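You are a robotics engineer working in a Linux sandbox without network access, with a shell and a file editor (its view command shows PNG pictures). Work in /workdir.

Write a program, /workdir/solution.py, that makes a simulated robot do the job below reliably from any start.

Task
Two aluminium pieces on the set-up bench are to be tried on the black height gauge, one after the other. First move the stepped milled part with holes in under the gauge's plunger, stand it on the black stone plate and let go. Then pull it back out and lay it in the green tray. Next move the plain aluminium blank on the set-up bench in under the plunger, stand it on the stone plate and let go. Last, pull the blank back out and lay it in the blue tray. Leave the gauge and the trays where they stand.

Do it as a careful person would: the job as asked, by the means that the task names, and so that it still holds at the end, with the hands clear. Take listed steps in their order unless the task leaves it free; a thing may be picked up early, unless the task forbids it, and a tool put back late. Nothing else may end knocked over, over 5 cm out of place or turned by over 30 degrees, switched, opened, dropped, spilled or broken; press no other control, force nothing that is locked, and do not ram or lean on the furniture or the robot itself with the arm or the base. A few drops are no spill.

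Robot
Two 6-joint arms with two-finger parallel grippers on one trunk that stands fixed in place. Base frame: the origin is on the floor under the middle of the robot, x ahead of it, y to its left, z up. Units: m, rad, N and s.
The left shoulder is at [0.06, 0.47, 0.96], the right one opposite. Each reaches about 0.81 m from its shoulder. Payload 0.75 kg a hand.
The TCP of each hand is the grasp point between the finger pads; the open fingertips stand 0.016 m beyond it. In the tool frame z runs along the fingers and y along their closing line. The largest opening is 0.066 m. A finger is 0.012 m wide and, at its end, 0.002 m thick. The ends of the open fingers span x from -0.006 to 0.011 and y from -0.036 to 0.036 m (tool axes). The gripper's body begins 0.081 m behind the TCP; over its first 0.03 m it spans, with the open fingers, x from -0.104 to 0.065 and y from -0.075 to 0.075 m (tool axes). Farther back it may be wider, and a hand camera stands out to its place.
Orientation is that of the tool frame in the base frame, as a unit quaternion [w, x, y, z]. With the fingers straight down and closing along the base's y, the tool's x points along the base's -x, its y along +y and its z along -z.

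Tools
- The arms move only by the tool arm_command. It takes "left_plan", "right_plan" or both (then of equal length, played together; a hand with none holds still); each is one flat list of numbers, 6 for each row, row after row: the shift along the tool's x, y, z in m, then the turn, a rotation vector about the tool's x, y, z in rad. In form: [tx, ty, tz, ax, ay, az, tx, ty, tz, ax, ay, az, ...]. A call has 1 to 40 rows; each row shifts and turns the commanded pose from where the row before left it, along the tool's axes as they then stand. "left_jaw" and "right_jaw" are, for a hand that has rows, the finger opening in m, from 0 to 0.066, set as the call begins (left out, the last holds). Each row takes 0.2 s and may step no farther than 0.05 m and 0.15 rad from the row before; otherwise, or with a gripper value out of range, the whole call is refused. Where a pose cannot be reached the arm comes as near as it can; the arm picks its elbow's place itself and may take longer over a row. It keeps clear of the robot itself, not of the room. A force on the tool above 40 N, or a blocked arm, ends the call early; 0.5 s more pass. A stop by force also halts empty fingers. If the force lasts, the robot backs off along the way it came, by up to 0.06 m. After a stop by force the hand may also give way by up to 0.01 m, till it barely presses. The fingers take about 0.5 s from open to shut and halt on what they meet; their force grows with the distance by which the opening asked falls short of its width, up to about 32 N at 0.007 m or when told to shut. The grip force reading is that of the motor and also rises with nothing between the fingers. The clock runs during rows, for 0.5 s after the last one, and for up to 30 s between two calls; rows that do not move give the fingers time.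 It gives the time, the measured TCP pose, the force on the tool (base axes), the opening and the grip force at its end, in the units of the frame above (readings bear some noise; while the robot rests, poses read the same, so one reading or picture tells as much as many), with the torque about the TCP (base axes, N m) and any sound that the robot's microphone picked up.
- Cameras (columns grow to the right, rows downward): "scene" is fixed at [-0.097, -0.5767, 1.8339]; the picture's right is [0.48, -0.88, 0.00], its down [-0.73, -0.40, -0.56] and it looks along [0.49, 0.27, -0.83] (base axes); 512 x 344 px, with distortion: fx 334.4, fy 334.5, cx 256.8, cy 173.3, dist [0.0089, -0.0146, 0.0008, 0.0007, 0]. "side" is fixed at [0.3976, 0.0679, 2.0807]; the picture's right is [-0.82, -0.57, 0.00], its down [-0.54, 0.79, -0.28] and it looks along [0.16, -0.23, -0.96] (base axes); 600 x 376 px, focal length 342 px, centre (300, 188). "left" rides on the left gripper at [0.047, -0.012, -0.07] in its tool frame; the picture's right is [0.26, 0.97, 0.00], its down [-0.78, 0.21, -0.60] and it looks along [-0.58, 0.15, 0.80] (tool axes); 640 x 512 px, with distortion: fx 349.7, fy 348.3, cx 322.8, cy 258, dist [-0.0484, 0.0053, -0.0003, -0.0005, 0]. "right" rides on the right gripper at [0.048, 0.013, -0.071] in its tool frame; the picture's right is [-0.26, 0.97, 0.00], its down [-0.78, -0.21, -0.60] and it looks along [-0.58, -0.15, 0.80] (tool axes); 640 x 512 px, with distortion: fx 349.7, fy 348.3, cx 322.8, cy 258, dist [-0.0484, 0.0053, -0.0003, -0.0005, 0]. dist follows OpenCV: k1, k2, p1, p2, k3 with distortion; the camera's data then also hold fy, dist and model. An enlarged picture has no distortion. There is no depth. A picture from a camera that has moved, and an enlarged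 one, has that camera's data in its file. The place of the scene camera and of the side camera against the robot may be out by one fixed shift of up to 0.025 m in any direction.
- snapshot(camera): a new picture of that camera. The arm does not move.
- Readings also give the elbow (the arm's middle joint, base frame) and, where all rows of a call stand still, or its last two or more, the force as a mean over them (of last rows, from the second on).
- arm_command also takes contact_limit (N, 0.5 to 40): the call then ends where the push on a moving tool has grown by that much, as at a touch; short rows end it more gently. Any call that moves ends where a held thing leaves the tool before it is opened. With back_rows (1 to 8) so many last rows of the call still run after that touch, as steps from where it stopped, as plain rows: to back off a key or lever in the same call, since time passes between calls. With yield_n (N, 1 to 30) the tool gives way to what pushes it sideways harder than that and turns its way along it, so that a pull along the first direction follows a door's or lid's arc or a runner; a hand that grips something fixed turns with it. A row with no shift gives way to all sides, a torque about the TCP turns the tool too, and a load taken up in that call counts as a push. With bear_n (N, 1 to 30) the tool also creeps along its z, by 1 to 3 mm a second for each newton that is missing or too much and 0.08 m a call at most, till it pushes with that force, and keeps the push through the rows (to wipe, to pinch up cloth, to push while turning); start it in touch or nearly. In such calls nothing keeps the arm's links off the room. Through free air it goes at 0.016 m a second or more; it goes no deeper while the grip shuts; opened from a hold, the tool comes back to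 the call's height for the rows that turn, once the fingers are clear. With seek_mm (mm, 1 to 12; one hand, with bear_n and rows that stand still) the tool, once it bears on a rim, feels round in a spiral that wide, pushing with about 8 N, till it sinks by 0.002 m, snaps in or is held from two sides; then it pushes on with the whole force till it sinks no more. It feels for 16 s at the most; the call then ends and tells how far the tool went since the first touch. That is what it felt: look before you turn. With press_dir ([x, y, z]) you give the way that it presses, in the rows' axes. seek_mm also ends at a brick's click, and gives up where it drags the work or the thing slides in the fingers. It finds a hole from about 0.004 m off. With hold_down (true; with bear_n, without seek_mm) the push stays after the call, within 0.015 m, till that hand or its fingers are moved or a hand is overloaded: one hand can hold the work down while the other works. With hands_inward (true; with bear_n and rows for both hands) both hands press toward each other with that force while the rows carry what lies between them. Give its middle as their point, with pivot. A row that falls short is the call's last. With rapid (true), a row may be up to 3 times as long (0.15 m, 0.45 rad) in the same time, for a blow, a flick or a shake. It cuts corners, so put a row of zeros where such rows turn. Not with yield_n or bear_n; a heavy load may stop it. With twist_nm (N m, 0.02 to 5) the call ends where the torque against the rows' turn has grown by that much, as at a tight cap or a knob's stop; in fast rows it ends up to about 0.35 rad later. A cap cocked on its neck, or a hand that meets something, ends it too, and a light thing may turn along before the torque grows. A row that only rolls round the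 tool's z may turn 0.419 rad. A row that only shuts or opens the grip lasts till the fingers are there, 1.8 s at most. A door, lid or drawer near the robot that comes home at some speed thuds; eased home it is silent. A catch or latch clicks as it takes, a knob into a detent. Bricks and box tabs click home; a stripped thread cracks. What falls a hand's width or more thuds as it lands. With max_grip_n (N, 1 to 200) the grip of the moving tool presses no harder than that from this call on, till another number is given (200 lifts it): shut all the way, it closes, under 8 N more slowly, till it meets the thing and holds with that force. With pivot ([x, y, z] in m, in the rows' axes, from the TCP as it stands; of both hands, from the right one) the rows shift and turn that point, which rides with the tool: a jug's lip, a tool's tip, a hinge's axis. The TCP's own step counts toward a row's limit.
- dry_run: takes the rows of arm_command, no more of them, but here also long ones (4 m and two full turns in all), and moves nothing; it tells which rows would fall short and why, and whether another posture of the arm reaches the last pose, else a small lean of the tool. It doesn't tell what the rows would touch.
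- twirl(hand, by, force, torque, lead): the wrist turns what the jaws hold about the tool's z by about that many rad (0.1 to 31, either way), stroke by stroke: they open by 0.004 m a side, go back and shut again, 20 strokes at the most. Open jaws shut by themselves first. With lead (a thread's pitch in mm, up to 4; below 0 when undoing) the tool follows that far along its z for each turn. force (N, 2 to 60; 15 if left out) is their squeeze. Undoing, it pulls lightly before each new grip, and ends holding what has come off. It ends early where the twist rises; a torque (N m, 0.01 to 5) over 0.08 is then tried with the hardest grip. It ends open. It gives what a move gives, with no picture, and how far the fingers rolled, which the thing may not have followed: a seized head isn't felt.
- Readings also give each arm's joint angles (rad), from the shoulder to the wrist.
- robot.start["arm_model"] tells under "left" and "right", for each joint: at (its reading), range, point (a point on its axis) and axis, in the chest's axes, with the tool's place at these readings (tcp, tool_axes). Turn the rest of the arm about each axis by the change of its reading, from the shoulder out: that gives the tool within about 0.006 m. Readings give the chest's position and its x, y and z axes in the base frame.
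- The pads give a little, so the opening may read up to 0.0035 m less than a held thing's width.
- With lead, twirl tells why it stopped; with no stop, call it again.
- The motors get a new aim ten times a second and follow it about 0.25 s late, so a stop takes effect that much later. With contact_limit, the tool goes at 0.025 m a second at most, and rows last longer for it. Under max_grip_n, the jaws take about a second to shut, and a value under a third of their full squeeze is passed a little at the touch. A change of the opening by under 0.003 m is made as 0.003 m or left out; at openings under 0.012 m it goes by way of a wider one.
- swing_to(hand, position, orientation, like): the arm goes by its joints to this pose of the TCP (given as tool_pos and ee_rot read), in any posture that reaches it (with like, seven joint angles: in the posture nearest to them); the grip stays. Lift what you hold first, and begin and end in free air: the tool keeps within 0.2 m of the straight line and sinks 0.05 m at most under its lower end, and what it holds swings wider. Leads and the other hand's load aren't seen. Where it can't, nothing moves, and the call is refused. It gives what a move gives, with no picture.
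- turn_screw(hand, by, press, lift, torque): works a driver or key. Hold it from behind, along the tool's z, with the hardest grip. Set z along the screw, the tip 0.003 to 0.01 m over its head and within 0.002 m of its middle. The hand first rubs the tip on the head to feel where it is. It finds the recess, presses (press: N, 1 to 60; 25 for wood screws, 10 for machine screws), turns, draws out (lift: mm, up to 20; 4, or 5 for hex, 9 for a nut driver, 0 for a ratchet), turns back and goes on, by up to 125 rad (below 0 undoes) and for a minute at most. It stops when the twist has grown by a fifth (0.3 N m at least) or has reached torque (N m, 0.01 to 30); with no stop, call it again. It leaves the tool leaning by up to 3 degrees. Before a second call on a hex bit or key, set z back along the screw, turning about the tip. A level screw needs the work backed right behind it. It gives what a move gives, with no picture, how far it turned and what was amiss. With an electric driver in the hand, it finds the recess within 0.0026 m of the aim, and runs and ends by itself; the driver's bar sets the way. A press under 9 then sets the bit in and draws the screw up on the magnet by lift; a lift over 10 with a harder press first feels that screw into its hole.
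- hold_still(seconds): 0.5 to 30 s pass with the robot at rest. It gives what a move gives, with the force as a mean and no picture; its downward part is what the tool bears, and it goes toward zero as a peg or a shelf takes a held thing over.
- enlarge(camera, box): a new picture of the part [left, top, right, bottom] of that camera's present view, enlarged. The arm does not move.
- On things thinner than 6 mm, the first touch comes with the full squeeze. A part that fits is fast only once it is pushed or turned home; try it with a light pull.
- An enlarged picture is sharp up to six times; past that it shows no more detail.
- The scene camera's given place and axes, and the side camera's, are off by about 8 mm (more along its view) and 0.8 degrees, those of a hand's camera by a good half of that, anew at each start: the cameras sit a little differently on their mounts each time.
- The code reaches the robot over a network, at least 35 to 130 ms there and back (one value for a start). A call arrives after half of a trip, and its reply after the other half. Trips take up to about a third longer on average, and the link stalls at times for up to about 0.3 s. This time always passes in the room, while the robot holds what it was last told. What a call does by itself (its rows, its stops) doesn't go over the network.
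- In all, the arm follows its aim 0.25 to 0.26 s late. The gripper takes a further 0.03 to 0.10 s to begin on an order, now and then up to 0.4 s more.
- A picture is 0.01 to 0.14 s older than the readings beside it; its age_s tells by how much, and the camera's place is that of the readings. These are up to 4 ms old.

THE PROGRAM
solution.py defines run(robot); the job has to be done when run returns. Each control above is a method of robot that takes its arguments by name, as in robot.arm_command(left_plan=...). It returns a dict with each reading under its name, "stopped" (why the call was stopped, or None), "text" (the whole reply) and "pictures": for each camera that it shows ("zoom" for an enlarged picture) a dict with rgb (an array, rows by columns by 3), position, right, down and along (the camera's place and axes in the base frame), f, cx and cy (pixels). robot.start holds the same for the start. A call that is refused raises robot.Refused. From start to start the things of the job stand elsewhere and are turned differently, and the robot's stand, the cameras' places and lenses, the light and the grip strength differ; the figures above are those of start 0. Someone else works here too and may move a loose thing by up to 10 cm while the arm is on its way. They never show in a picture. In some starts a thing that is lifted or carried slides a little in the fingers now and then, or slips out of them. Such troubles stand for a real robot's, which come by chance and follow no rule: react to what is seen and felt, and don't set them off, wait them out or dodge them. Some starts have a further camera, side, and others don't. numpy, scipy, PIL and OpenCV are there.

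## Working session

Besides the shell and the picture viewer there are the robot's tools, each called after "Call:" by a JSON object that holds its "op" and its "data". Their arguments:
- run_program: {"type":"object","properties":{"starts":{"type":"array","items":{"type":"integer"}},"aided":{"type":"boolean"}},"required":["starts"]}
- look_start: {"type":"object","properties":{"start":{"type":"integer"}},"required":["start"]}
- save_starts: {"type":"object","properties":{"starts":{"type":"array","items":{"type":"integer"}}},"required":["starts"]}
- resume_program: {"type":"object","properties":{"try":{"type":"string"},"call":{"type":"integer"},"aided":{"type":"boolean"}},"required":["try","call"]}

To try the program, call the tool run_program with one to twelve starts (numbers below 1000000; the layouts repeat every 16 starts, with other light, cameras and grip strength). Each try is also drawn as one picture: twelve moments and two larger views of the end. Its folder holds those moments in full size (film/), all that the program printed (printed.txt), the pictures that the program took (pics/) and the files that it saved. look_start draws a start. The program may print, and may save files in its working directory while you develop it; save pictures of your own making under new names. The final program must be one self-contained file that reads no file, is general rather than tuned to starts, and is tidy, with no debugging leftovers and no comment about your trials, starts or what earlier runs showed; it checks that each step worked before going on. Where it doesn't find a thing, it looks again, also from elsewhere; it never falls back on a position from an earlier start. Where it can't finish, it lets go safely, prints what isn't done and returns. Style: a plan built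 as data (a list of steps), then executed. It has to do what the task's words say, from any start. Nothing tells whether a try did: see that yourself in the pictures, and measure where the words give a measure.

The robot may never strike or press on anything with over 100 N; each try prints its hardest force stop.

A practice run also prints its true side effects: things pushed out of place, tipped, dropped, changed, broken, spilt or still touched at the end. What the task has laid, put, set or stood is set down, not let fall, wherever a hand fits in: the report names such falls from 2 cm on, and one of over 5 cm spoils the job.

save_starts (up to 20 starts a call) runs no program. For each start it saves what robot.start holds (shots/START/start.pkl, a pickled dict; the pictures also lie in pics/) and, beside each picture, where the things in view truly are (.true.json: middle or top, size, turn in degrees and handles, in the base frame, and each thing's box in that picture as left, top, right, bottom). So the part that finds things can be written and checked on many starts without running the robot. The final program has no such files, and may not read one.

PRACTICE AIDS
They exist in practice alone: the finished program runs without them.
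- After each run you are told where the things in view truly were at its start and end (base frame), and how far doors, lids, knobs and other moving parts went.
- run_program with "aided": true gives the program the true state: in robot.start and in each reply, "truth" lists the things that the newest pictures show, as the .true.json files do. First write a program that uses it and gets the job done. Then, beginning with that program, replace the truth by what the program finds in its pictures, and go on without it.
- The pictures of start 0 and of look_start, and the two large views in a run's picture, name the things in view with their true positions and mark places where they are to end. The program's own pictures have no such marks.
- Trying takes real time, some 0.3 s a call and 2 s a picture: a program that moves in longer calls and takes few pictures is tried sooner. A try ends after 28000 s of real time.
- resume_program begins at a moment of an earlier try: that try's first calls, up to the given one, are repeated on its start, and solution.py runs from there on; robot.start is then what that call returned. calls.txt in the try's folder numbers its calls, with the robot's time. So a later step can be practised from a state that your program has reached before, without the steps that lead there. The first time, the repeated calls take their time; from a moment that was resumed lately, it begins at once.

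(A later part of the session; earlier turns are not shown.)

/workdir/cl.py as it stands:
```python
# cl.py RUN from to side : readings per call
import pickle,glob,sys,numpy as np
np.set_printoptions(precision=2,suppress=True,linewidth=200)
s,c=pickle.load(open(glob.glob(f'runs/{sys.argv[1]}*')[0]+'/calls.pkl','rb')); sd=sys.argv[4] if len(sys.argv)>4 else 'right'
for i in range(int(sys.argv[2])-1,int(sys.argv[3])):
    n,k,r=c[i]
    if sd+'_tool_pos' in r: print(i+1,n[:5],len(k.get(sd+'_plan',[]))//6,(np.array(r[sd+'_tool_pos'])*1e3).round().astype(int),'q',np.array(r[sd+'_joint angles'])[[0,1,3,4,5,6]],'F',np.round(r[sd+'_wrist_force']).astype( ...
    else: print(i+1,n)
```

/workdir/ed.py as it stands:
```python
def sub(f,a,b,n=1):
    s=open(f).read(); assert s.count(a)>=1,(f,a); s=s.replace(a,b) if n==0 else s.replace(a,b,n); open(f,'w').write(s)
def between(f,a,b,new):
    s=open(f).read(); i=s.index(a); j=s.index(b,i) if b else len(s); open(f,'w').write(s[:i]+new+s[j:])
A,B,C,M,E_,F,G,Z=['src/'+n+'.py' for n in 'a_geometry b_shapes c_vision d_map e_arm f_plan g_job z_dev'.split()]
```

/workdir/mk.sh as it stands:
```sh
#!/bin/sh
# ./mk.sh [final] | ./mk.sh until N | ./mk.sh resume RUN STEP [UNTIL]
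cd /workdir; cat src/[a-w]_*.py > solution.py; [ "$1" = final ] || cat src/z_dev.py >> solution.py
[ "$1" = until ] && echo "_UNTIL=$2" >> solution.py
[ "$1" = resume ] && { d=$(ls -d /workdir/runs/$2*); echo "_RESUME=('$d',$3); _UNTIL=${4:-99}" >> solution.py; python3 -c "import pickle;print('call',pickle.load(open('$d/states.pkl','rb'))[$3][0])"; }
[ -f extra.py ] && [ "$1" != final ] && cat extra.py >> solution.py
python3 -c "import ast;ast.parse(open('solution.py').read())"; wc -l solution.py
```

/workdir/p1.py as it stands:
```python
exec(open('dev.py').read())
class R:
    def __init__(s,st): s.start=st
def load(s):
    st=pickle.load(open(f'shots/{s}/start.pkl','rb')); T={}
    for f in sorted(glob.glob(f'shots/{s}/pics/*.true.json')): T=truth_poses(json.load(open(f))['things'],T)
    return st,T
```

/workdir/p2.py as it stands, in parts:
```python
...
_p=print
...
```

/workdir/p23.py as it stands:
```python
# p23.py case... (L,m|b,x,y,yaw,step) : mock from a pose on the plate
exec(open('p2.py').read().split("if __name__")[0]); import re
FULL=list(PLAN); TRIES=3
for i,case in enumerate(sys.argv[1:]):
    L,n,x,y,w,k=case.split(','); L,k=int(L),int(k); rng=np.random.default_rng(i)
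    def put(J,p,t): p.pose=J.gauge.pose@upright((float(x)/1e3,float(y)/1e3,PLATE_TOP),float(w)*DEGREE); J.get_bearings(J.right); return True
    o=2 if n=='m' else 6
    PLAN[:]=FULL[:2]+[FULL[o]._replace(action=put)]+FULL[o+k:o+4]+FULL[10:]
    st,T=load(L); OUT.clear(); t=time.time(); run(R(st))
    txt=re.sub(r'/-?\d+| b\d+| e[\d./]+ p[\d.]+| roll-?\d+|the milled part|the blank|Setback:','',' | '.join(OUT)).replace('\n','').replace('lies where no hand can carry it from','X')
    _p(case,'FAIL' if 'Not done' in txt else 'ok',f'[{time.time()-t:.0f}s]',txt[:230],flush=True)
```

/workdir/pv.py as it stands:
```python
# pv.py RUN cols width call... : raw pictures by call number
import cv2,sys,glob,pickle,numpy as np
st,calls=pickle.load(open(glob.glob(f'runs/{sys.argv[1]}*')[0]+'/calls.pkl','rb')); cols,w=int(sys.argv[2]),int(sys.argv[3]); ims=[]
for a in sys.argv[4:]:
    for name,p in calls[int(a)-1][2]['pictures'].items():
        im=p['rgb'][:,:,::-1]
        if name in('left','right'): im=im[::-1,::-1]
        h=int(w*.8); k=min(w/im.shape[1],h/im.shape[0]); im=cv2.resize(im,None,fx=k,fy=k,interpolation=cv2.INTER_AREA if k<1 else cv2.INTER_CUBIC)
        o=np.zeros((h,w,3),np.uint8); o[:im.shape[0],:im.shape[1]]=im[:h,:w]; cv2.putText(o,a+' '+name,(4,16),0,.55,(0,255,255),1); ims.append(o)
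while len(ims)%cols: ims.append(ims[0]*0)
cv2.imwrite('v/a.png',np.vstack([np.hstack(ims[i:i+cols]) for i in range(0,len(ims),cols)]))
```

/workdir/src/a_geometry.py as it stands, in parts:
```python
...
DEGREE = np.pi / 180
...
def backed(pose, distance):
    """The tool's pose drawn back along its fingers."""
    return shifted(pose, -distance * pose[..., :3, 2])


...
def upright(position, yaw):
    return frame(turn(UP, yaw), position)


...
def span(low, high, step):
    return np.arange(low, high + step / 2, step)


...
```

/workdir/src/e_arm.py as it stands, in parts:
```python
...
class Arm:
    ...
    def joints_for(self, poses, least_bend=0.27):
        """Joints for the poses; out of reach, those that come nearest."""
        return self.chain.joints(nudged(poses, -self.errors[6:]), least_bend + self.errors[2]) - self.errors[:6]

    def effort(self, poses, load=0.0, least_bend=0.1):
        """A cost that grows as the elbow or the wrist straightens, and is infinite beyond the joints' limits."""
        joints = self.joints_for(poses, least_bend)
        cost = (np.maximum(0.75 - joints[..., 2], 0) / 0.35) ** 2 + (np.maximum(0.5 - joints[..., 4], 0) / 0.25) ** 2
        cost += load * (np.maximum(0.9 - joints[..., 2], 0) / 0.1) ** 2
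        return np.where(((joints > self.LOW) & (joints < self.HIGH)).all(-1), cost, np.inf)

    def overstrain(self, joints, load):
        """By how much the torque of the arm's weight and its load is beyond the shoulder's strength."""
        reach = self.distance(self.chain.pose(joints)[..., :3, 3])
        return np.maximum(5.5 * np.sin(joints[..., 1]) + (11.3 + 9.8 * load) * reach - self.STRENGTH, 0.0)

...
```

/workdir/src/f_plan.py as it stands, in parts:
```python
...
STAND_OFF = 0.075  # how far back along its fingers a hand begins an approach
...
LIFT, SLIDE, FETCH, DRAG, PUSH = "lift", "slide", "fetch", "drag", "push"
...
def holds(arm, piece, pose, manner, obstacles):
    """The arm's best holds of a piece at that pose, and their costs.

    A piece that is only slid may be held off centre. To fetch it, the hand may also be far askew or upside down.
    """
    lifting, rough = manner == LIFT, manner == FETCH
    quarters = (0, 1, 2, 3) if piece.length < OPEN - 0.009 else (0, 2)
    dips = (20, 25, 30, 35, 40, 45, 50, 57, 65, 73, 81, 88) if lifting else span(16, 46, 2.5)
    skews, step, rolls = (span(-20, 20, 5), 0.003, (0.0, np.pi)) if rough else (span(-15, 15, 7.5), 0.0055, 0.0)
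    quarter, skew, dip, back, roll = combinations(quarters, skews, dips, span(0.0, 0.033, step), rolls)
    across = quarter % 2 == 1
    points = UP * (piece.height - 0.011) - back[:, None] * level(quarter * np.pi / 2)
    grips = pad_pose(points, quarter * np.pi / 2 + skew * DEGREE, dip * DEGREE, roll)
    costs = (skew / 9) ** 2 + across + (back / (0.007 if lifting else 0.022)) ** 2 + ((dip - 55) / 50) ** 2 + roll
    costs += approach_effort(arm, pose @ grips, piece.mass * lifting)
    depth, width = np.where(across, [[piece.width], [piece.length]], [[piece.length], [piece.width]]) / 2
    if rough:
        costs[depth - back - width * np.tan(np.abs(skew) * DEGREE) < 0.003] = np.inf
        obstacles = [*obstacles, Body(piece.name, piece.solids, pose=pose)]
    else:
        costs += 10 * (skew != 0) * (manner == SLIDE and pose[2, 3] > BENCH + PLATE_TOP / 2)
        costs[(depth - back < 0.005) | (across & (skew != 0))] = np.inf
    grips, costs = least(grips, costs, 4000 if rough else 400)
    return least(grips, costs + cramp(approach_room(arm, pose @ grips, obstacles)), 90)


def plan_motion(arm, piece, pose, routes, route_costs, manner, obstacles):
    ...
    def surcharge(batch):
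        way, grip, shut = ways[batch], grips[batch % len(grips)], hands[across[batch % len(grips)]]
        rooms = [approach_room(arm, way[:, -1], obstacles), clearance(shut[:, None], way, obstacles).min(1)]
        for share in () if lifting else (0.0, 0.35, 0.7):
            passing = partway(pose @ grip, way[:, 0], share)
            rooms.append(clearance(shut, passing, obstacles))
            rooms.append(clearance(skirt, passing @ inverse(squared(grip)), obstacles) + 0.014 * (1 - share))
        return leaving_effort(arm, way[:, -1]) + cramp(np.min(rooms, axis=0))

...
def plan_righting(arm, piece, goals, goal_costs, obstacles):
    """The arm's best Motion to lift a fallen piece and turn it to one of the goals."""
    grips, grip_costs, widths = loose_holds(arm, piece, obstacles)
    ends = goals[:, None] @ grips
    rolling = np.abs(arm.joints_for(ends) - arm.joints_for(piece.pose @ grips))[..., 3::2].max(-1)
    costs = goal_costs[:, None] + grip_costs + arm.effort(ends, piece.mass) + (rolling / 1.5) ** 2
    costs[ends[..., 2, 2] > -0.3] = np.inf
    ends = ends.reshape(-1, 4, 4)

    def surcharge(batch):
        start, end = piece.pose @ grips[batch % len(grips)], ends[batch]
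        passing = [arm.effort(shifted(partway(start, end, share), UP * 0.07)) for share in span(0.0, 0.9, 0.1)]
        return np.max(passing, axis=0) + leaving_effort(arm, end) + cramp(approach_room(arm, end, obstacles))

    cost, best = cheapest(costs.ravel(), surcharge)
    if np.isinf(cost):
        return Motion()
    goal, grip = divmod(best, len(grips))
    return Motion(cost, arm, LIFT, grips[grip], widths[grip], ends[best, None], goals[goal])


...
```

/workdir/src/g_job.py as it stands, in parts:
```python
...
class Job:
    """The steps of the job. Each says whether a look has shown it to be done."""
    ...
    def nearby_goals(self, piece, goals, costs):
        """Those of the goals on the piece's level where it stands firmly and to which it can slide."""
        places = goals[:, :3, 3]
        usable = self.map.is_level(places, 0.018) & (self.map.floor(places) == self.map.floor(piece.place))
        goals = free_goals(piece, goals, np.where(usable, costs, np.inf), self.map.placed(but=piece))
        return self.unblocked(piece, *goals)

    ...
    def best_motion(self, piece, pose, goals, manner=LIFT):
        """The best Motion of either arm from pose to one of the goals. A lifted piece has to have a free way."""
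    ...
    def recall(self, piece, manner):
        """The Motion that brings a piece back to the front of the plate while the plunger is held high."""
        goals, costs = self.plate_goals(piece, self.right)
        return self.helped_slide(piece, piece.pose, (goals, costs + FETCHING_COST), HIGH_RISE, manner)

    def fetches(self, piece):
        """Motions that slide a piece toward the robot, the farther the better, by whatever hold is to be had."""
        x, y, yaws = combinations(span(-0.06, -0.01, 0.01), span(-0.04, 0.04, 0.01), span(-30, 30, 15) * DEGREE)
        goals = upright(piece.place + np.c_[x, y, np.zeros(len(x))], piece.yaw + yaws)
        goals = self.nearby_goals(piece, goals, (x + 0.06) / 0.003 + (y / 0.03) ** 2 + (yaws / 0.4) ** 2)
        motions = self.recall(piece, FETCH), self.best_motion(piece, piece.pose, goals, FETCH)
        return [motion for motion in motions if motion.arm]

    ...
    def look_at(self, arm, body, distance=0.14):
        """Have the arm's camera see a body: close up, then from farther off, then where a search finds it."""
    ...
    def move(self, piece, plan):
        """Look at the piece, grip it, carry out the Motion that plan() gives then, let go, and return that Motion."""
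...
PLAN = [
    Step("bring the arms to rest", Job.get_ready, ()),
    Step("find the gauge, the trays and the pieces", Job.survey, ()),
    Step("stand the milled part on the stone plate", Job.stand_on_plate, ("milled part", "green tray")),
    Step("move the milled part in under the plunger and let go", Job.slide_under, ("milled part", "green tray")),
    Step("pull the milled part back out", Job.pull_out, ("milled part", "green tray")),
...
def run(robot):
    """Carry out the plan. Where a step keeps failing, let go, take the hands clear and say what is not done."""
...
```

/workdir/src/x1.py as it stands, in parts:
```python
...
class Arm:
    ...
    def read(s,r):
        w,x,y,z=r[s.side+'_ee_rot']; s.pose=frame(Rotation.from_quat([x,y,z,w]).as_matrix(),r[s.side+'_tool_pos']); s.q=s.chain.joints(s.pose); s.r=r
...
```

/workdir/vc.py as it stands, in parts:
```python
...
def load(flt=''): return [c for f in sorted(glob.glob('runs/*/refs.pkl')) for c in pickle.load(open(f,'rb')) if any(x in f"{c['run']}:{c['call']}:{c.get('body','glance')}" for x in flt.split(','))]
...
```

```bash
cd /workdir; python - <<'EOF'
from ed import *
sub(E_,'''    def overstrain(self, joints, load):''','''    def rolling(self, starts, ends):
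        """How far the wrist has to roll or twist between the poses."""
        return np.abs(self.joints_for(ends) - self.joints_for(starts))[..., 3::2].max(-1)

    def overstrain(self, joints, load):''')
sub(F,'''    rolling = np.abs(arm.joints_for(ends) - arm.joints_for(piece.pose @ grips))[..., 3::2].max(-1)
    costs = goal_costs[:, None] + grip_costs + arm.effort(ends, piece.mass) + (rolling / 1.5) ** 2
''','''    costs = goal_costs[:, None] + grip_costs + arm.effort(ends, piece.mass)
    costs += (arm.rolling(piece.pose @ grips, ends) / 1.5) ** 2
''')
sub(F,''' + ((dip - 55) / 50) ** 2 + roll
''',''' + ((dip - 55) / 50) ** 2
''')
sub(F,'''    if rough:
''','''    if rough:
        costs += 3 * roll + np.where(arm.rolling(pose @ grips, backed(pose @ grips, STAND_OFF)) < 2.0, 0.0, np.inf)
''')
sub(G,'''        motions = self.recall(piece, FETCH), self.best_motion(piece, piece.pose, goals, FETCH)
        return [motion for motion in motions if motion.arm]''','''        motions = self.recall(piece, FETCH), self.best_motion(piece, piece.pose, goals, FETCH)
        return [motion for motion in motions if motion.cost < 60]''')
EOF
python p23.py 9,m,16,7,61,1 8,m,20,19,65,1 9,m,20,-5,60,1 9,m,28,-10,60,1 8,m,28,0,60,1 8,m,22,5,60,1 7,m,15,5,30,1 7,m,20,-15,30,1 > o1.txt 2>&1 & python p23.py  9,m,28,0,60,1 6,m,25,-15,60,1 6,m,15,0,60,1 6,m,18,10,60,1 6,b,20,5,55,1 6,b,25,-12,55,1 7,m,5,25,30,1 > o2.txt 2>&1; wait; cat o1.txt o2.txt | cut -c1-250
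```

```text
9,m,16,7,61,1 ok [18s] Fl c12 d26 h-80 (-44,7;76) m4ga | Cl c11 d40 h90 (-52,-42;68) m15gaH | P24 | Sr c7 d16 h0 (-5,-11;65) m3blH | LIMIT[ 0.2  0.4 -2.8][ 2.6  1.1 -0.3] | Sl c4 d18 h90 (-44,46;75) m9gaH | Cl c1 d45 h90 (0,0;-69) m15grH |       
8,m,20,19,65,1 ok [17s] Fl^ c22 d38 h-75 (-40,19;80) m4gaH | Cl c9 d40 h90 (-52,-42;68) m15gaH | P24 | Sr c6 d16 h0 (-3,-5;65) m3blH | LIMIT[ 0.2  0.4 -2.8][ 2.6  1.1 -0.3] | Sl c3 d18 h90 (-44,46;75) m12ga | Cl c1 d45 h90 (0,0;-61) m15grH |       
9,m,20,-5,60,1 ok [17s] P50 | Fr c21 d16 h-10 (-52,-42;75) m3blH | Cl c11 d30 h90 (-52,-42;75) m15gaH | P24 | Sr c7 d16 h0 (-5,-11;65) m3blH | LIMIT[ 0.2  0.4 -2.8][ 2.7  1.1 -0.3] | Sl c4 d18 h90 (-44,46;75) m10gaH | Cl c1 d45 h90 (0,0;-69) m15grH |
9,m,28,-10,60,1 ok [32s] Fl^ c39 d26 h-80 (18,-20;75) m11ga | P50 | Fr c21 d16 h-20 (-52,-42;75) m3blH | Cl c11 d35 h90 (-52,-42;75) m15gaH | P24 | Sr c7 d16 h0 (-5,-11;65) m3blH | LIMIT[ 0.2  0.4 -2.8][ 2.7  1.1 -0.3] | Sl c4 d18 h90 (-44,46;75) m11
8,m,28,0,60,1 ok [31s] Fl^ c41 d24 h-80 (18,-20;75) m6beH | P50 | Sr c28 d16 h-15 (-52,-42;75) m3blH | Cl c9 d35 h90 (-52,-42;75) m15gaH | P24 | Sr c6 d16 h0 (-3,-5;65) m3blH | LIMIT[ 0.2  0.4 -2.8][ 2.6  1.1 -0.3] | Sl c3 d18 h90 (-44,46;75) m12ga |
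8,m,22,5,60,1 ok [37s] Fl^ c45 d31 h-75 (12,-25;60) m4gaH | Cr c24 d20 h-8 (-52,-42;83) m7gaH | P24 | Sr c6 d16 h0 (-3,-5;65) m3blH | Sr c4 d21 h0 (-52,22;68) m14bl | Cl c1 d45 h90 (0,0;-61) m15grH |       
7,m,15,5,30,1 ok [5s] Sl c16 d28 h-8 (-44,46;30) m4gaH | Cl c0 d35 h0 (0,0;30) m14gr |       
7,m,20,-15,30,1 ok [30s] Sl c25 d24 h-8 (-32,-45;-15) m6ga | Cl c24 d35 h0 (-60,-50;-8) m15gaH | Wl c17 d31 h0 (-6,1;-10) m11gaH | Sl c1 d36 h0 (-44,38;-8) m13ga | Cl c0 d45 h0 (0,0;30) m15grH |       
9,m,28,0,60,1 ok [57s] Fl^ c41 d24 h-80 (18,-20;75) m6beH | Fl^ c40 d33 h90 (8,-30;61) m4gaH | Cr c29 d20 h-8 (-52,-42;83) m9blH | P24 | Sr c7 d16 h0 (-5,-11;65) m3blH | LIMIT[ 0.2  0.5 -2.8][ 2.6  1.1 -0.3] | Sl c3 d16 h90 (-44,46;75) m12ga | Cl c1 
6,m,25,-15,60,1 FAIL [53s] - |   X | - |   X | - |   X | Not done: move  in under the plunger and let go; pull t
6,m,15,0,60,1 ok [14s] Fl c12 d26 h-80 (-45,0;75) m5ga | Cl c17 d35 h90 (-60,-50;68) m15gaH | P24 | Sr c11 d26 h0 (-12,-14;50) m16gaH | Sr c5 d24 h0 (-52,22;60) m16gaH | Cl c1 d45 h90 (0,0;-65) m15grH |       
6,m,18,10,60,1 ok [14s] Fl c14 d26 h-80 (-42,10;75) m3gaH | Cl c17 d35 h90 (-60,-50;68) m15gaH | P24 | Sr c11 d26 h0 (-12,-14;50) m16gaH | Sr c5 d24 h0 (-52,22;60) m16gaH | Cl c1 d45 h90 (0,0;55) m15grH |       
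6,b,20,5,55,1 ok [27s] Ul c68 d28 h-66 (29,-17;39) m3ga | P50 | Fr c25 d16 h10 (-60,-50;68) m8blH | Cr c7 d25 h-8 (-22,50;60) m8blH
6,b,25,-12,55,1 ok [5s] P24 | Sr c23 d16 h-8 (-3,-5;55) m5blH | Sr c9 d18 h0 (-60,-50;68) m12blH | Cr c5 d25 h-8 (0,50;45) m8blH
7,m,5,25,30,1 ok [68s] Ul c39 d28 h-25 (14,33;25) m22ga | Fl^ c20 d21 h-10 (-40,52;41) m-3gaH | Cl c25 d35 h-8 (-60,-50;-8) m15gaH | Wl c18 d31 h0 (-6,1;-10) m11gaH | Sl c1 d36 h0 (-44,38;-8) m15ga | Cl c0 d45 h0 (0,0;30) m15grH |       
```

```bash
cd /workdir; python - <<'EOF'
from ed import *
sub(F,'for share in () if lifting else (0.0, 0.35, 0.7):','for share in () if lifting else span(0.0, 0.8, 0.2):')
EOF
cat > flip.py <<'EOF'

# forces a fetch with the hand upside down at each pull-out, and stops after the milled part is laid
_h0=holds; _FORCE=[0]
def holds(arm,piece,pose,manner,obstacles):
    g,c=_h0(arm,piece,pose,manner,obstacles) if not(_FORCE[0] and manner==FETCH) else _hf(arm,piece,pose,manner,obstacles)
    return g,c
import types as _ty
def _hf(arm,piece,pose,manner,obstacles):
    global combinations
    old=combinations
    def comb(*v):
        if len(v)==5: v=(v[0],(-15,-10,10,15),v[2],v[3],(np.pi,))
        return old(*v)
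    combinations=comb
    try: return _h0(arm,piece,pose,manner,obstacles)
    finally: combinations=old
_po=Job.pull_out; _SEEN=set()
def _forced(J,piece,tray):
    if piece not in _SEEN:
        _SEEN.add(piece); _FORCE[0]=1
        try:
            def plan():
                x,y,yaws=combinations(span(-0.06,-0.03,0.01),span(-0.04,0.04,0.01),span(-30,30,15)*DEGREE)
                goals=J.nearby_goals(piece,upright(piece.place+np.c_[x,y,0*x],piece.yaw+yaws),(x+0.06)/0.003+(y/0.03)**2+(yaws/0.4)**2)
                return J.best_motion(piece,piece.pose,goals,FETCH)
            m=J.move(piece,plan)
        finally: _FORCE[0]=0
        if m.arm: J.look_at(m.arm,piece)
    return _po(J,piece,tray)
PLAN[4]=PLAN[4]._replace(action=_forced); _UNTIL=4
EOF
cp flip.py extra.py; ./mk.sh; rm extra.py; cat > x.py <<'EOF'
exec(open('p2.py').read().split("if __name__")[0]); exec(open('flip.py').read()); del PLAN[5:]
for s in map(int,sys.argv[1:]):
    _SEEN.clear(); st,T=load(s); OUT.clear(); run(R(st)); _p(s,' | '.join(OUT)[-200:],flush=True)
EOF
python x.py 9 7 12 > o1.txt 2>&1 & python x.py 6 8 3 0 > o2.txt 2>&1; wait; cat o1.txt o2.txt | cut -c1-250
```

```text
2245 solution.py
9 Cr c13 d30/30 h-7 b0 (-60,-50;60) m12bl e.70/.69/.76 p.44 | P24 | Sr c7 d16/16 h0 b22 (-5,-11;65) m3blH e1.07/.35/.36 p.47 | Fl^ c20 d38/38 h-80 b6 (-52,-9;65) m11ga e.76/.76/1.12 p.35
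7 Cr c32 d35/30 h-90 b5 (-60,-50;-30) m14bl e1.15/.59/.62 p.21 | Wl c19 d38/38 h0 b22 (-6,2;-15) m12gaH e1.32/.81/1.19 p.25 | Fl^ c15 d44/44 h10 b18 (-54,2;-14) m13gaH e1.03/1.03/1.34 p.46
12 Cr c3 d30/30 h0 b0 (-44,-34;67) m14be e1.03/.90/.91 p.47 | P24 | Sr c2 d18/18 h0 b6 (0,0;70) m10blH e1.04/.58/.59 p.54 | Fr^ c16 d33/33 h-10 b21 (-47,2;74) m10gaH e.54/.54/.78 p.59
6 Cr c21 d30/25 h-15 b6 (-60,-50;60) m12bl e.77/.75/.77 p.41 | P24 | Sr c11 d26/26 h0 b22 (-12,-14;50) m16gaH e.86/.32/.33 p.37 | Fr^ c24 d26/26 h-15 b18 (-49,-2;35) m12beH e.28/.28/.60 p.30
8 Cr c11 d30/30 h-7 b5 (-52,-42;60) m14be e.77/.72/.75 p.44 | P24 | Sr c6 d16/16 h0 b22 (-3,-5;65) m3blH e1.01/.35/.35 p.45 | Fl^ c20 d38/38 h-80 b6 (-51,-15;66) m11ga e.81/.81/1.11 p.37
3 Cr c3 d30/30 h0 b0 (-44,-34;67) m14be e.84/.83/.91 p.55 | P24 | Sr c3 d18/18 h0 b6 (0,0;70) m10blH e1.02/.56/.56 p.63 | Fr^ c16 d33/33 h-10 b21 (-47,2;74) m10gaH e.53/.53/.78 p.65
0 Cr c19 d45/45 h-7 b0 (-44,-34;52) m15gaH e.77/.74/1.34 p.58 | Wr c18 d36/36 h0 b16 (-4,-5;50) m11gaH e1.54/.86/1.31 p.48 | Fr^ c14 d46/46 h10 b12 (-55,-7;49) m13gaH e1.09/1.09/1.44 p.48
```

Call:
{"op": "run_program", "data": {"starts": [137,24,39,22,60,32], "aided": true}}

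```text
start 137: the program ran to its end; ended at 349 s after 123 calls; force stops 0; side effects: none; picture: runs/046_start137/film.png
truly, at the start (base frame, m): milled part middle [0.644, -0.2, 0.873], turned -180.0 degrees; gauge plate top [0.654, 0.075, 0.89], turned -90.0 degrees; green parts tray top [0.609, 0.405, 0.854], turned 81.0 degrees; aluminium blank middle [0.665, -0.463, 0.87], turned 53.0 degrees; blue blank tray top [0.674, -0.15, 0.854], turned -90.0 degrees; start button middle [-0.025, -0.648, 1.105], slid to -0.0 (shut 0.0, open 0.004); gauge plunger middle [0.654, 0.075, 1.081], slid to -0.0 (shut 0.0, open 0.07); height gauge middle [0.654, 0.11, 0.995], turned -90.0 degrees; stop button middle [-0.095, -0.648, 1.105], slid to -0.0 (shut 0.0, open 0.004); emergency stop button middle [-0.095, -0.628, 1.02], slid to 0.0 (shut 0.0, open 0.008)
truly, at the end (base frame, m): milled part middle [0.682, 0.113, 0.909], turned 158.0 degrees; gauge plate top [0.652, 0.075, 0.89], turned -91.0 degrees; green parts tray top [0.609, 0.405, 0.854], turned 81.0 degrees; aluminium blank middle [0.665, -0.463, 0.87], turned 53.0 degrees; blue blank tray top [0.674, -0.15, 0.854], turned -90.0 degrees; height gauge middle [0.652, 0.11, 0.995], turned -91.0 degrees; gauge plunger middle [0.652, 0.075, 1.081], slid to -0.0 (shut 0.0, open 0.07); green parts tray middle [0.609, 0.405, 0.861], turned 81.0 degrees; blue blank tray middle [0.674, -0.15, 0.861], turned -90.0 degrees; chip brush middle [0.934, 0.325, 0.858], turned -176.0 degrees; start button middle [-0.025, -0.648, 1.105], slid to -0.0 (shut 0.0, open 0.004); sanding block middle [0.874, 0.42, 0.865], turned -177.0 degrees; vise clamp switch middle [-0.042, -0.641, 1.19], turned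 to -45.0 degrees (shut -45.0, open 45.0)
truly, parts that move: start button slides from 0 (shut) to 4 (open) mm: -0 at the start, -0 to -0 on the way, -0 at the end; gauge plunger slides from 0 (shut) to 70 (open) mm: -0 at the start, -0 to 34.5 on the way, -0 at the end; stop button slides from 0 (shut) to 4 (open) mm: -0 at the start, -0 to -0 on the way, -0 at the end; emergency stop button slides from 0 (shut) to 8 (open) mm: 0 at the start, 0 to 0 on the way, 0 at the end; bench vise right jaw slides from 0 (shut) to 6 (open) mm: 0 at the start, 0 to 0 on the way, 0 at the end; bench vise lever turns from -35 (shut) to 35 (open) degrees: 35 at the start, 35 to 35 on the way, 35 at the end; gauge data button slides from 0 (shut) to 2 (open) mm: -0 at the start, -0 to -0 on the way, -0 at the end; bench vise left jaw slides from 0 (shut) to 6 (open) mm: 0 at the start, 0 to 0 on the way, 0 at the end

start 24: the program ran to its end; ended at 369 s after 126 calls; force stops 0; side effects: none; picture: runs/046_start24/film.png
truly, at the start (base frame, m): milled part middle [0.638, -0.2, 0.873], turned -180.0 degrees; gauge plate top [0.648, 0.075, 0.89], turned -90.0 degrees; green parts tray top [0.64, 0.417, 0.854], turned 104.0 degrees; aluminium blank middle [0.636, -0.46, 0.87], turned 66.0 degrees; blue blank tray top [0.668, -0.15, 0.854], turned -90.0 degrees; start button middle [-0.025, -0.648, 1.105], slid to -0.0 (shut 0.0, open 0.004); gauge plunger middle [0.648, 0.075, 1.081], slid to -0.0 (shut 0.0, open 0.07); gauge data button middle [0.648, 0.057, 1.044], slid to -0.0 (shut 0.0, open 0.002); vise clamp switch middle [-0.042, -0.641, 1.19], turned to -45.0 degrees (shut -45.0, open 45.0); stop button middle [-0.095, -0.648, 1.105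], slid to -0.0 (shut 0.0, open 0.004); emergency stop button middle [-0.095, -0.628, 1.02], slid to 0.0 (shut 0.0, open 0.008); height gauge middle [0.648, 0.11, 0.995], turned -90.0 degrees; main switch middle [-0.042, -0.641, 1.285], turned to 45.0 degrees (shut -45.0, open 45.0)
truly, at the end (base frame, m): milled part middle [0.596, 0.065, 0.909], turned 151.0 degrees; gauge plate top [0.648, 0.075, 0.89], turned -90.0 degrees; green parts tray top [0.64, 0.417, 0.854], turned 104.0 degrees; aluminium blank middle [0.636, -0.46, 0.87], turned 66.0 degrees; blue blank tray top [0.668, -0.15, 0.854], turned -90.0 degrees; gauge plunger middle [0.648, 0.075, 1.081], slid to -0.0 (shut 0.0, open 0.07); height gauge middle [0.648, 0.11, 0.995], turned -90.0 degrees; blue blank tray middle [0.668, -0.15, 0.861], turned -90.0 degrees; green parts tray middle [0.64, 0.417, 0.861], turned 104.0 degrees; start button middle [-0.025, -0.648, 1.105], slid to -0.0 (shut 0.0, open 0.004); vise clamp switch middle [-0.042, -0.641, 1.19], turned to -45.0 degrees (shut -45.0, open 45.0)
truly, parts that move: start button slides from 0 (shut) to 4 (open) mm: -0 at the start, -0 to -0 on the way, -0 at the end; gauge plunger slides from 0 (shut) to 70 (open) mm: -0 at the start, -0 to 24.7 on the way, -0 at the end; gauge data button slides from 0 (shut) to 2 (open) mm: -0 at the start, -0 to -0 on the way, -0 at the end; vise clamp switch turns from -45 (shut) to 45 (open) degrees: -45 at the start, -45 to -45 on the way, -45 at the end; stop button slides from 0 (shut) to 4 (open) mm: -0 at the start, -0 to -0 on the way, -0 at the end; emergency stop button slides from 0 (shut) to 8 (open) mm: 0 at the start, 0 to 0 on the way, 0 at the end; main switch turns from -45 (shut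) to 45 (open) degrees: 45 at the start, 45 to 45 on the way, 45 at the end; bench vise right jaw slides from 0 (shut) to 6 (open) mm: 0 at the start, 0 to 0 on the way, 0 at the end

start 39: the program ran to its end; ended at 292 s after 94 calls; force stops 0; side effects: none; picture: runs/046_start39/film.png
truly, at the start (base frame, m): milled part middle [0.628, -0.15, 0.873], turned -180.0 degrees; gauge plate top [0.638, 0.125, 0.89], turned -90.0 degrees; green parts tray top [0.658, 0.42, 0.854], turned -90.0 degrees; aluminium blank middle [0.675, -0.326, 0.87], turned 22.0 degrees; blue blank tray top [0.658, -0.1, 0.854], turned -90.0 degrees; gauge plunger middle [0.638, 0.125, 1.081], slid to -0.0 (shut 0.0, open 0.07); gauge data button middle [0.638, 0.107, 1.044], slid to -0.0 (shut 0.0, open 0.002); height gauge middle [0.638, 0.16, 0.995], turned -90.0 degrees
truly, at the end (base frame, m): milled part middle [0.635, 0.186, 0.909], turned -117.0 degrees; gauge plate top [0.638, 0.125, 0.89], turned -90.0 degrees; green parts tray top [0.658, 0.42, 0.854], turned -90.0 degrees; aluminium blank middle [0.675, -0.326, 0.87], turned 22.0 degrees; blue blank tray top [0.658, -0.1, 0.854], turned -90.0 degrees; height gauge middle [0.638, 0.16, 0.995], turned -90.0 degrees; gauge data button middle [0.638, 0.107, 1.044], slid to -0.0 (shut 0.0, open 0.002); gauge plunger middle [0.638, 0.125, 1.081], slid to -0.0 (shut 0.0, open 0.07); green parts tray middle [0.658, 0.42, 0.861], turned -90.0 degrees; blue blank tray middle [0.658, -0.1, 0.861], turned -90.0 degrees; sanding block middle [0.858, 0.47, 0.865], turned -177.0 degrees; chip brush middle [0.918, 0.375, 0.858], turned -176.0 degrees
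truly, parts that move: gauge plunger slides from 0 (shut) to 70 (open) mm: -0 at the start, -0 to 30.6 on the way, -0 at the end; gauge data button slides from 0 (shut) to 2 (open) mm: -0 at the start, -0 to -0 on the way, -0 at the end; bench vise right jaw slides from 0 (shut) to 6 (open) mm: 0 at the start, 0 to 0 on the way, 0 at the end; bench vise left jaw slides from 0 (shut) to 6 (open) mm: 0 at the start, 0 to 0 on the way, 0 at the end; bench vise lever turns from -35 (shut) to 35 (open) degrees: 35 at the start, 35 to 35 on the way, 35 at the end

start 22: the program ran to its end; ended at 538 s after 159 calls; force stops 0; side effects: none; picture: runs/046_start22/film.png
truly, at the start (base frame, m): milled part middle [0.66, -0.198, 0.873], turned 180.0 degrees; gauge plate top [0.67, 0.077, 0.89], turned -90.0 degrees; green parts tray top [0.647, 0.454, 0.854], turned 175.0 degrees; aluminium blank middle [0.606, -0.421, 0.87], turned 2.0 degrees; blue blank tray top [0.69, -0.148, 0.854], turned -90.0 degrees; vise clamp switch middle [0.008, -0.591, 1.19], turned to -45.0 degrees (shut -45.0, open 45.0); gauge plunger middle [0.67, 0.077, 1.081], slid to -0.0 (shut 0.0, open 0.07); main switch middle [0.008, -0.591, 1.285], turned to 45.0 degrees (shut -45.0, open 45.0); gauge data button middle [0.67, 0.059, 1.044], slid to -0.0 (shut 0.0, open 0.002); height gauge middle [0.67, 0.112, 0.995], turned -90.0 degrees
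truly, at the end (base frame, m): milled part middle [0.692, 0.107, 0.909], turned 139.0 degrees; gauge plate top [0.671, 0.076, 0.89], turned -90.0 degrees; green parts tray top [0.647, 0.454, 0.854], turned 175.0 degrees; aluminium blank middle [0.606, -0.421, 0.87], turned 2.0 degrees; blue blank tray top [0.69, -0.148, 0.854], turned -90.0 degrees; vise clamp switch middle [0.008, -0.591, 1.19], turned to -45.0 degrees (shut -45.0, open 45.0); green parts tray middle [0.647, 0.454, 0.861], turned 175.0 degrees; main switch middle [0.008, -0.591, 1.285], turned to 45.0 degrees (shut -45.0, open 45.0)
truly, parts that move: vise clamp switch turns from -45 (shut) to 45 (open) degrees: -45 at the start, -45 to -45 on the way, -45 at the end; gauge plunger slides from 0 (shut) to 70 (open) mm: -0 at the start, -0 to 30 on the way, -0 at the end; main switch turns from -45 (shut) to 45 (open) degrees: 45 at the start, 45 to 45 on the way, 45 at the end; gauge data button slides from 0 (shut) to 2 (open) mm: -0 at the start, -0 to -0 on the way, -0 at the end; bench vise right jaw slides from 0 (shut) to 6 (open) mm: 0 at the start, 0 to 0 on the way, 0 at the end; bench vise left jaw slides from 0 (shut) to 6 (open) mm: 0 at the start, 0 to 0 on the way, 0 at the end; bench vise lever turns from -35 (shut) to 35 (open) degrees: 35 at the start, 35 to 35 on the way, 35 at the end
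Setback: the milled part lies where no hand can carry it from
Setback: the milled part lies where no hand can carry it from
Setback: the milled part lies where no hand can carry it from
Setback: the milled part lies where no hand can carry it from
Setback: the milled part lies where no hand can carry it from
Setback: the milled part lies where no hand can carry it from
Not done: move the milled part in under the plunger and let go; pull the milled part back out; lay the milled part in the green tray; stand the blank on the stone plate; move the blank in under the plunger and let go; pull the blank back out; lay the blank in the blue tray

start 60: the program ran to its end; ended at 387 s after 136 calls; force stops 0; side effects: none; picture: runs/046_start60/film.png
truly, at the start (base frame, m): milled part middle [0.578, -0.2, 0.873], turned 180.0 degrees; gauge plate top [0.588, 0.075, 0.89], turned -90.0 degrees; green parts tray top [0.611, 0.377, 0.854], turned -94.0 degrees; aluminium blank middle [0.566, -0.44, 0.87], turned 1.0 degrees; blue blank tray top [0.608, -0.15, 0.854], turned -90.0 degrees; gauge plunger middle [0.588, 0.075, 1.081], slid to -0.0 (shut 0.0, open 0.07); gauge data button middle [0.588, 0.057, 1.044], slid to -0.0 (shut 0.0, open 0.002); start button middle [-0.025, -0.648, 1.105], slid to -0.0 (shut 0.0, open 0.004); height gauge middle [0.588, 0.11, 0.995], turned -90.0 degrees; vise clamp switch middle [-0.042, -0.64, 1.19], turned to -45.0 degrees (shut -45.0, open 45.0); stop button middle [-0.095, -0.648, 1.105], slid to -0.0 (shut 0.0, open 0.004); main switch middle [-0.042, -0.64, 1.285], turned to 45.0 degrees (shut -45.0, open 45.0)
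truly, at the end (base frame, m): milled part middle [0.539, 0.074, 0.909], turned 161.0 degrees; gauge plate top [0.587, 0.075, 0.89], turned -90.0 degrees; green parts tray top [0.611, 0.377, 0.854], turned -94.0 degrees; aluminium blank middle [0.566, -0.44, 0.87], turned 1.0 degrees; blue blank tray top [0.608, -0.15, 0.854], turned -90.0 degrees; gauge data button middle [0.586, 0.058, 1.044], slid to -0.0 (shut 0.0, open 0.002); gauge plunger middle [0.587, 0.075, 1.081], slid to -0.0 (shut 0.0, open 0.07); height gauge middle [0.587, 0.11, 0.995], turned -90.0 degrees; green parts tray middle [0.611, 0.377, 0.861], turned -94.0 degrees; blue blank tray middle [0.608, -0.15, 0.861], turned -90.0 degrees; start button middle [-0.025, -0.648, 1.105], slid to -0.0 (shut 0.0, open 0.004); vise clamp switch middle [-0.042, -0.64, 1.19], turned to -45.0 degrees (shut -45.0, open 45.0)
truly, parts that move: gauge plunger slides from 0 (shut) to 70 (open) mm: -0 at the start, -0 to 37.8 on the way, -0 at the end; gauge data button slides from 0 (shut) to 2 (open) mm: -0 at the start, -0 to -0 on the way, -0 at the end; start button slides from 0 (shut) to 4 (open) mm: -0 at the start, -0 to -0 on the way, -0 at the end; vise clamp switch turns from -45 (shut) to 45 (open) degrees: -45 at the start, -45 to -45 on the way, -45 at the end; stop button slides from 0 (shut) to 4 (open) mm: -0 at the start, -0 to -0 on the way, -0 at the end; main switch turns from -45 (shut) to 45 (open) degrees: 45 at the start, 45 to 45 on the way, 45 at the end; bench vise right jaw slides from 0 (shut) to 6 (open) mm: 0 at the start, 0 to 0 on the way, 0 at the end; bench vise lever turns from -35 (shut) to 35 (open) degrees: 35 at the start, 35 to 35 on the way, 35 at the end

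start 32: the program ran to its end; ended at 443 s after 161 calls; force stops 0; side effects: part tipped; gauge was pushed out of place; picture: runs/046_start32/film.png
truly, at the start (base frame, m): milled part middle [0.622, -0.45, 0.873], turned -180.0 degrees; gauge plate top [0.632, -0.175, 0.89], turned -90.0 degrees; green parts tray top [0.647, 0.144, 0.854], turned -177.0 degrees; aluminium blank middle [0.635, -0.707, 0.87], turned 8.0 degrees; blue blank tray top [0.652, -0.4, 0.854], turned -90.0 degrees; gauge plunger middle [0.632, -0.175, 1.081], slid to -0.0 (shut 0.0, open 0.07); height gauge middle [0.632, -0.14, 0.995], turned -90.0 degrees; blue blank tray middle [0.652, -0.4, 0.861], turned -90.0 degrees
truly, at the end (base frame, m): milled part middle [0.611, -0.129, 0.911], turned 36.0 degrees; gauge plate top [0.562, -0.138, 0.89], turned -111.0 degrees; green parts tray top [0.647, 0.144, 0.854], turned -177.0 degrees; aluminium blank middle [0.635, -0.707, 0.87], turned 8.0 degrees; blue blank tray top [0.655, -0.402, 0.854], turned -92.0 degrees; gauge data button middle [0.556, -0.154, 1.044], slid to -0.0 (shut 0.0, open 0.002); gauge plunger middle [0.562, -0.138, 1.081], slid to -0.0 (shut 0.0, open 0.07); blue blank tray middle [0.655, -0.402, 0.861], turned -92.0 degrees
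truly, parts that move: gauge plunger slides from 0 (shut) to 70 (open) mm: -0 at the start, -0 to 26.7 on the way, -0 at the end; gauge data button slides from 0 (shut) to 2 (open) mm: -0 at the start, -0 to -0 on the way, -0 at the end; bench vise right jaw slides from 0 (shut) to 6 (open) mm: 0 at the start, 0 to 0 on the way, 0 at the end; bench vise left jaw slides from 0 (shut) to 6 (open) mm: 0 at the start, 0 to 0 on the way, 0 at the end; bench vise lever turns from -35 (shut) to 35 (open) degrees: 35 at the start, 35 to 35 on the way, 35 at the end; parts scale tare button slides from 0 (shut) to 2 (open) mm: -0 at the start, -0 to -0 on the way, -0 at the end
Setback: the right arm was held up: stopped in row 40 (right hand): the held thing left the tool; the commanded pose is now the measured one
Setback: there is no way to grip the fallen milled part
Setback: there is no way to grip the fallen milled part
Setback: there is no way to grip the fallen milled part
Setback: there is no way to grip the fallen milled part
Setback: there is no way to grip the fallen milled part
Setback: there is no way to grip the fallen milled part
Setback: there is no way to grip the fallen milled part
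Not done: pull the milled part back out; lay the milled part in the green tray; stand the blank on the stone plate; move the blank in under the plunger and let go; pull the blank back out; lay the blank in the blue tray
```

```bash
cd /workdir; for s in 137 22 32 39; do echo == $s; grep -vE "jaw . 66|found|see . gauge" runs/046_start$s/ev.txt | awk '{if ($2=="PLAN") {p=$0; next} if ($2=="jaw"||$2=="DRAGGED") {print p}; print}' | sed -e 's/  */ /g' -e 's/plunger .*//' -e 's/z0.890 tiltNone//' | awk '/stand the milled/{f=1} f' | grep -vE "settle . [012] " | cut -c1-130 | head -42; done
```

```text
== 137
[60] Done: stand the milled part on the stone plate
[60] PLAN milled Sr P24 c7 d16/16 h0 b22 ga(-5,-11;66)
[77] jaw l 23 13.1
[80] see r milled q0.72 jump 0,0,0 est -59,-53;60 true -58,-52;60 z0.890 tilt0 
[85] see r milled q0.65 jump 2,1,-0 est -59,-53;60 true -58,-52;60 z0.890 tilt0 
[89] settle r 3 err -1,-1,-1 bend 1.25 pitch 0.53 F -10,-6,3
[80] PLAN milled Sr P24 c8 d16/16 h0 b22 ga(-5,-11;66)
[91] jaw r 28 22.6
[93] glance none true -29,-30;63 z0.890 tilt0 est -33,-30,40
[109] see r milled q0.56 jump -2,-2,0 est -3,-10;66 true -2,-9;65 z0.890 tilt0 
[109] Done: move the milled part in under the 
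[114] see l milled q0.71 jump 1,2,1 est -3,-10;66 true -2,-9;65 z0.890 tilt0 
[118] see l milled q0.70 jump 52,-13,-2 est 29,37;69 true 30,38;68 z0.890 tilt0 
[121] see l milled q0.65 jump 0,1,1 est 29,38;69 true 30,38;68 z0.890 tilt0 
[123] see l milled q0.66 jump -0,-0,0 est 29,38;69 true 30,38;68 z0.890 tilt0 
[123] Done: pull the milled part back out
== 22
[60] Done: stand the milled part on the stone plate
[78] settle l 3 err -1,-0,-1 bend 0.72 pitch 0.47 F 21,-17,-1
[60] PLAN milled Sr P24 c11 d16/16 h0 b22 ga(-12,-14;50)
[79] jaw l 24 12.3
[83] see r milled q0.71 jump -0,0,0 est -60,-46;61 true -59,-46;60 z0.890 tilt0 
[87] see r milled q0.71 jump 1,-0,1 est -60,-47;61 true -59,-46;60 z0.890 tilt0 
[83] PLAN milled Sr P24 c12 d16/16 h0 b22 ga(-11,-14;51)
[91] jaw r 27 32.3
[93] glance q0.70 jump -0,2,-0 true -35,-28;56 z0.890 tilt0 est -36,-25,41
[112] see r milled q0.59 jump 3,2,2 est -10,-22;47 true -10,-21;49 z0.890 tilt0 
[112] PLAN milled Sr P24 c14 d18/18 h0 b22 ga(-11,-14;51)
[126] jaw l 24 12.5
[130] see r milled q0.68 jump 0,0,-0 est -10,-22;48 true -10,-21;49 z0.890 tilt0 
[134] see r milled q0.77 jump -60,-10,-0 est 21,32;49 true 21,31;49 z0.890 tilt0 
[136] see r milled q0.71 jump 1,-2,1 est 20,31;48 true 21,31;49 z0.890 tilt0 
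[138] see r milled q0.71 jump 1,-1,0 est 19,31;47 true 21,31;49 z0.890 tilt0 
[148] see l milled q0.63 jump 0,2,0 est 20,31;48 true 21,31;49 z0.890 tilt0 
[148] Setback: the milled part lies where no hand can carry it from
[150] see l milled q0.64 jump -0,0,0 est 20,32;49 true 21,31;49 z0.890 tilt0 
[150] Setback: the milled part lies where no hand can carry it from
[152] see l milled q0.65 jump 0,-0,-0 est 20,32;49 true 21,31;49 z0.890 tilt0 
[152] Setback: the milled part lies where no hand can carry it from
[154] see l milled q0.68 jump 1,0,-0 est 20,32;49 true 21,31;49 z0.890 tilt0 
[154] Setback: the milled part lies where no hand can carry it from
[156] see l milled q0.64 jump -0,0,0 est 20,32;49 true 21,31;49 z0.890 tilt0 
[156] Setback: the milled part lies where no hand can carry it from
[158] see l milled q0.65 jump -0,0,-0 est 20,32;49 true 21,31;49 z0.890 tilt0 
[158] Setback: the milled part lies where no hand can carry it from
[159] Not done: move the milled part in under the 
== 32
[62] Done: stand the milled part on the stone plate
[64] see r milled q0.70 jump -0,-0,0 est -48,-35;54 true -46,-36;54 z0.890 tilt0 
[67] see r milled q0.69 jump 3,-0,1 est -46,-34;53 true -46,-36;54 z0.890 tilt0 
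[64] PLAN milled Wr P0 c18 d36/36 h0 b16 ga(-4,-5;49)
[70] jaw r 28 33.3
[72] glance q0.73 jump 2,1,-2 true -9,-51;51 z0.890 tilt0 est -7,-47,40
[95] see r milled q0.70 jump -5,-2,0 est -7,-5;51 true -5,-7;51 z0.890 tilt0 
[95] Done: move the milled part in under the 
[97] see r milled q0.67 jump -1,-0,0 est -7,-6;51 true -5,-7;51 z0.890 tilt0 
[101] see r milled q0.80 jump 45,35,-1 est 3,45;45 true 4,44;45 z0.890 tilt0 
[104] see r milled q0.70 jump -1,-1,2 est 3,45;45 true 4,44;45 z0.890 tilt0 
[108] see r milled q0.71 jump 1,1,-2 est 3,45;45 true 4,44;45 z0.890 tilt0 
[114] settle r 4 err 3,-0,7 bend 1.19 pitch 0.53 F 8,1,22
[104] PLAN milled Fr^ P0 c81 d26/26 h10 b9 ga(-47,55;15)
[115] jaw r 28 32.8
[119] glance none true 21,26;33 z0.890 tilt0 est -9,28,42
[123] STOP stopped in row 40 (right hand): the held thing left the tool; the commanded pose is now the measured one {} [1.648]
[124] Setback: the right arm was held up: stopped in row 40 (right hand): the held thing left the tool; the commanded pose is now 
[104] PLAN milled Fr^ P0 c81 d26/26 h10 b9 ga(-47,55;15)
[126] jaw r 63 0.0
[146] FALLEN True 5 est 54,8;-54 TILT113 true 49,9;-54 z0.881 tilt106
[148] see r milled q0.72 jump -5,-1,1 est 51,9;-54 TILT113 true 49,9;-54 z0.881 tilt106 
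[148] Setback: there is no way to grip the fallen milled part
[150] see r milled q0.70 jump -1,1,1 est 52,10;-53 TILT112 true 49,9;-54 z0.881 tilt106 
[150] Setback: there is no way to grip the fallen milled part
[152] see r milled q0.63 jump -2,1,0 est 53,11;-53 TILT112 true 49,9;-54 z0.881 tilt106 
[152] Setback: there is no way to grip the fallen milled part
[154] see r milled q0.69 jump -1,-1,0 est 52,10;-53 TILT112 true 49,9;-54 z0.881 tilt106 
[154] Setback: there is no way to grip the fallen milled part
[156] see r milled q0.65 jump -1,0,-0 est 52,10;-53 TILT112 true 49,9;-54 z0.881 tilt106 
[156] Setback: there is no way to grip the fallen milled part
[158] see r milled q0.69 jump 0,-0,0 est 52,11;-53 TILT112 true 49,9;-54 z0.881 tilt106 
[158] Setback: there is no way to grip the fallen milled part
[160] see r milled q0.66 jump -1,0,0 est 52,11;-53 TILT112 true 49,9;-54 z0.881 tilt106 
[160] Setback: there is no way to grip the fallen milled part
[161] Not done: pull the milled part back out; lay the milled part in the green tray; stand the blank on the stone plate; move the
== 39
[44] Done: stand the milled part on the stone plate
[52] see l milled q0.72 jump -1,-1,0 est -59,-48;-30 true -59,-46;-31 z0.890 tilt0 
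[55] see l milled q0.73 jump -0,-0,1 est -58,-49;-30 true -59,-46;-31 z0.890 tilt0 
[52] PLAN milled Wl P0 c20 d38/38 h0 b22 ga(-6,2;-15)
[60] jaw l 28 28.0
[62] glance q0.76 jump 0,0,-1 true -49,-15;-17 z0.890 tilt1 est -48,-19,40
[83] see l milled q0.66 jump -0,-3,-0 est -5,1;-16 true -6,2;-16 z0.890 tilt0 
[83] Done: move the milled part in under the 
[85] see l milled q0.69 jump 1,-0,-0 est -6,1;-16 true -6,2;-16 z0.890 tilt0 
[89] see l milled FAIL jump 0,0,0 est -6,1;-16 true -3,61;-27 z0.890 tilt0 
[92] see l milled q0.65 jump 18,-73,0 est -2,60;-26 true -3,61;-27 z0.890 tilt0 
[94] see l milled q0.67 jump 1,0,-0 est -2,60;-26 true -3,61;-27 z0.890 tilt0 
[94] Done: pull the milled part back out
```

```bash
cd /workdir; python cl.py 046_start32 108 126 | cut -c1-150; python pv.py 046_start32 3 420 104 108 119; ls runs/046_start32/film
```

```text
108 snapshot
109 arm_c 7 [ 594 -154  926] q [0.36 0.59 1.53 1.5  0.57 1.24] F [-15  -7   3] T [0.17, 0.07, 0.32] g 0.066  
110 arm_c 13 [ 616 -128  918] q [0.4  0.69 1.39 1.48 0.53 1.29] F [-14  -9   8] T [-0.73, 0.56, 0.27] g 0.066  
111 arm_c 4 [ 614 -127  917] q [0.4  0.69 1.39 1.46 0.53 1.28] F [ 5  2 12] T [-2.01, 0.97, 0.02] g 0.066  
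112 arm_c 4 [ 614 -128  918] q [0.4  0.68 1.4  1.49 0.53 1.26] F [16  6 16] T [-2.15, 1.3, 0.97] g 0.066  
113 arm_c 5 [ 616 -129  918] q [0.4  0.69 1.39 1.48 0.53 1.29] F [-12  -7  16] T [-2.03, 1.19, 0.37] g 0.066  
114 arm_c 4 [ 616 -128  918] q [0.4  0.69 1.39 1.48 0.53 1.28] F [ 8  1 22] T [-3.54, 2.12, -0.31] g 0.066  
115 arm_c 4 [ 620 -134  918] q [0.39 0.69 1.39 1.49 0.53 1.28] F [ 8  0 20] T [-3.24, 1.84, -0.14] g 0.0276  
116 arm_c 40 [ 610 -141  922] q [0.46 0.59 1.57 1.97 0.27 0.94] F [ 26   3 -10] T [0.64, -0.13, 0.77] g 0.0276  
117 arm_c 40 [ 603 -141  925] q [0.52 0.56 1.62 2.7  0.18 0.3 ] F [28  6 -8] T [0.34, -0.57, 0.54] g 0.0276  
118 arm_c 2 [ 603 -141  925] q [0.52 0.56 1.62 2.7  0.18 0.3 ] F [27  4 -8] T [0.35, -0.62, 0.49] g 0.0276  
119 snapshot
120 arm_c 9 [ 602 -142  926] q [0.52 0.55 1.63 2.72 0.17 0.3 ] F [27  8 -9] T [-0.05, -0.04, 0.15] g 0.0276  
121 arm_c 40 [ 601 -142  926] q [0.53 0.55 1.64 2.88 0.18 0.14] F [27  9 -7] T [-0.03, -0.07, 0.33] g 0.0276  
122 arm_c 40 [ 594 -143  931] q [0.52 0.52 1.65 2.44 0.17 0.  ] F [ 12 -11  -4] T [1.57, 0.09, 0.41] g 0.0276  
123 arm_c 40 [ 569 -141  916] q [ 0.53  0.49  1.65  1.12  0.16 -0.07] F [ 2  2 -1] T [-0.05, 0.03, 0.06] g 0.0 stopped in row 40  
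124 swing 0 [ 569 -141  913] q [ 0.53  0.5   1.65  1.12  0.16 -0.07] F [1 0 4] T [-0.04, -0.04, 0.02] g 0.0  
125 arm_c 4 [ 568 -142  912] q [ 0.53  0.5   1.65  1.08  0.16 -0.03] F [ 0  0 -2] T [-0.07, 0.0, 0.1] g 0.0  
126 arm_c 4 [ 578 -154  924] q [ 0.5   0.48  1.65  1.11  0.16 -0.04] F [ -6 -12   6] T [1.06, -0.2, 0.4] g 0.0632  
00_0s.png
01_18s.png
02_43s.png
03_90s.png
04_111s.png
05_132s.png
06_156s.png
07_190s.png
08_230s.png
09_297s.png
10_362s.png
11_443s.png
```

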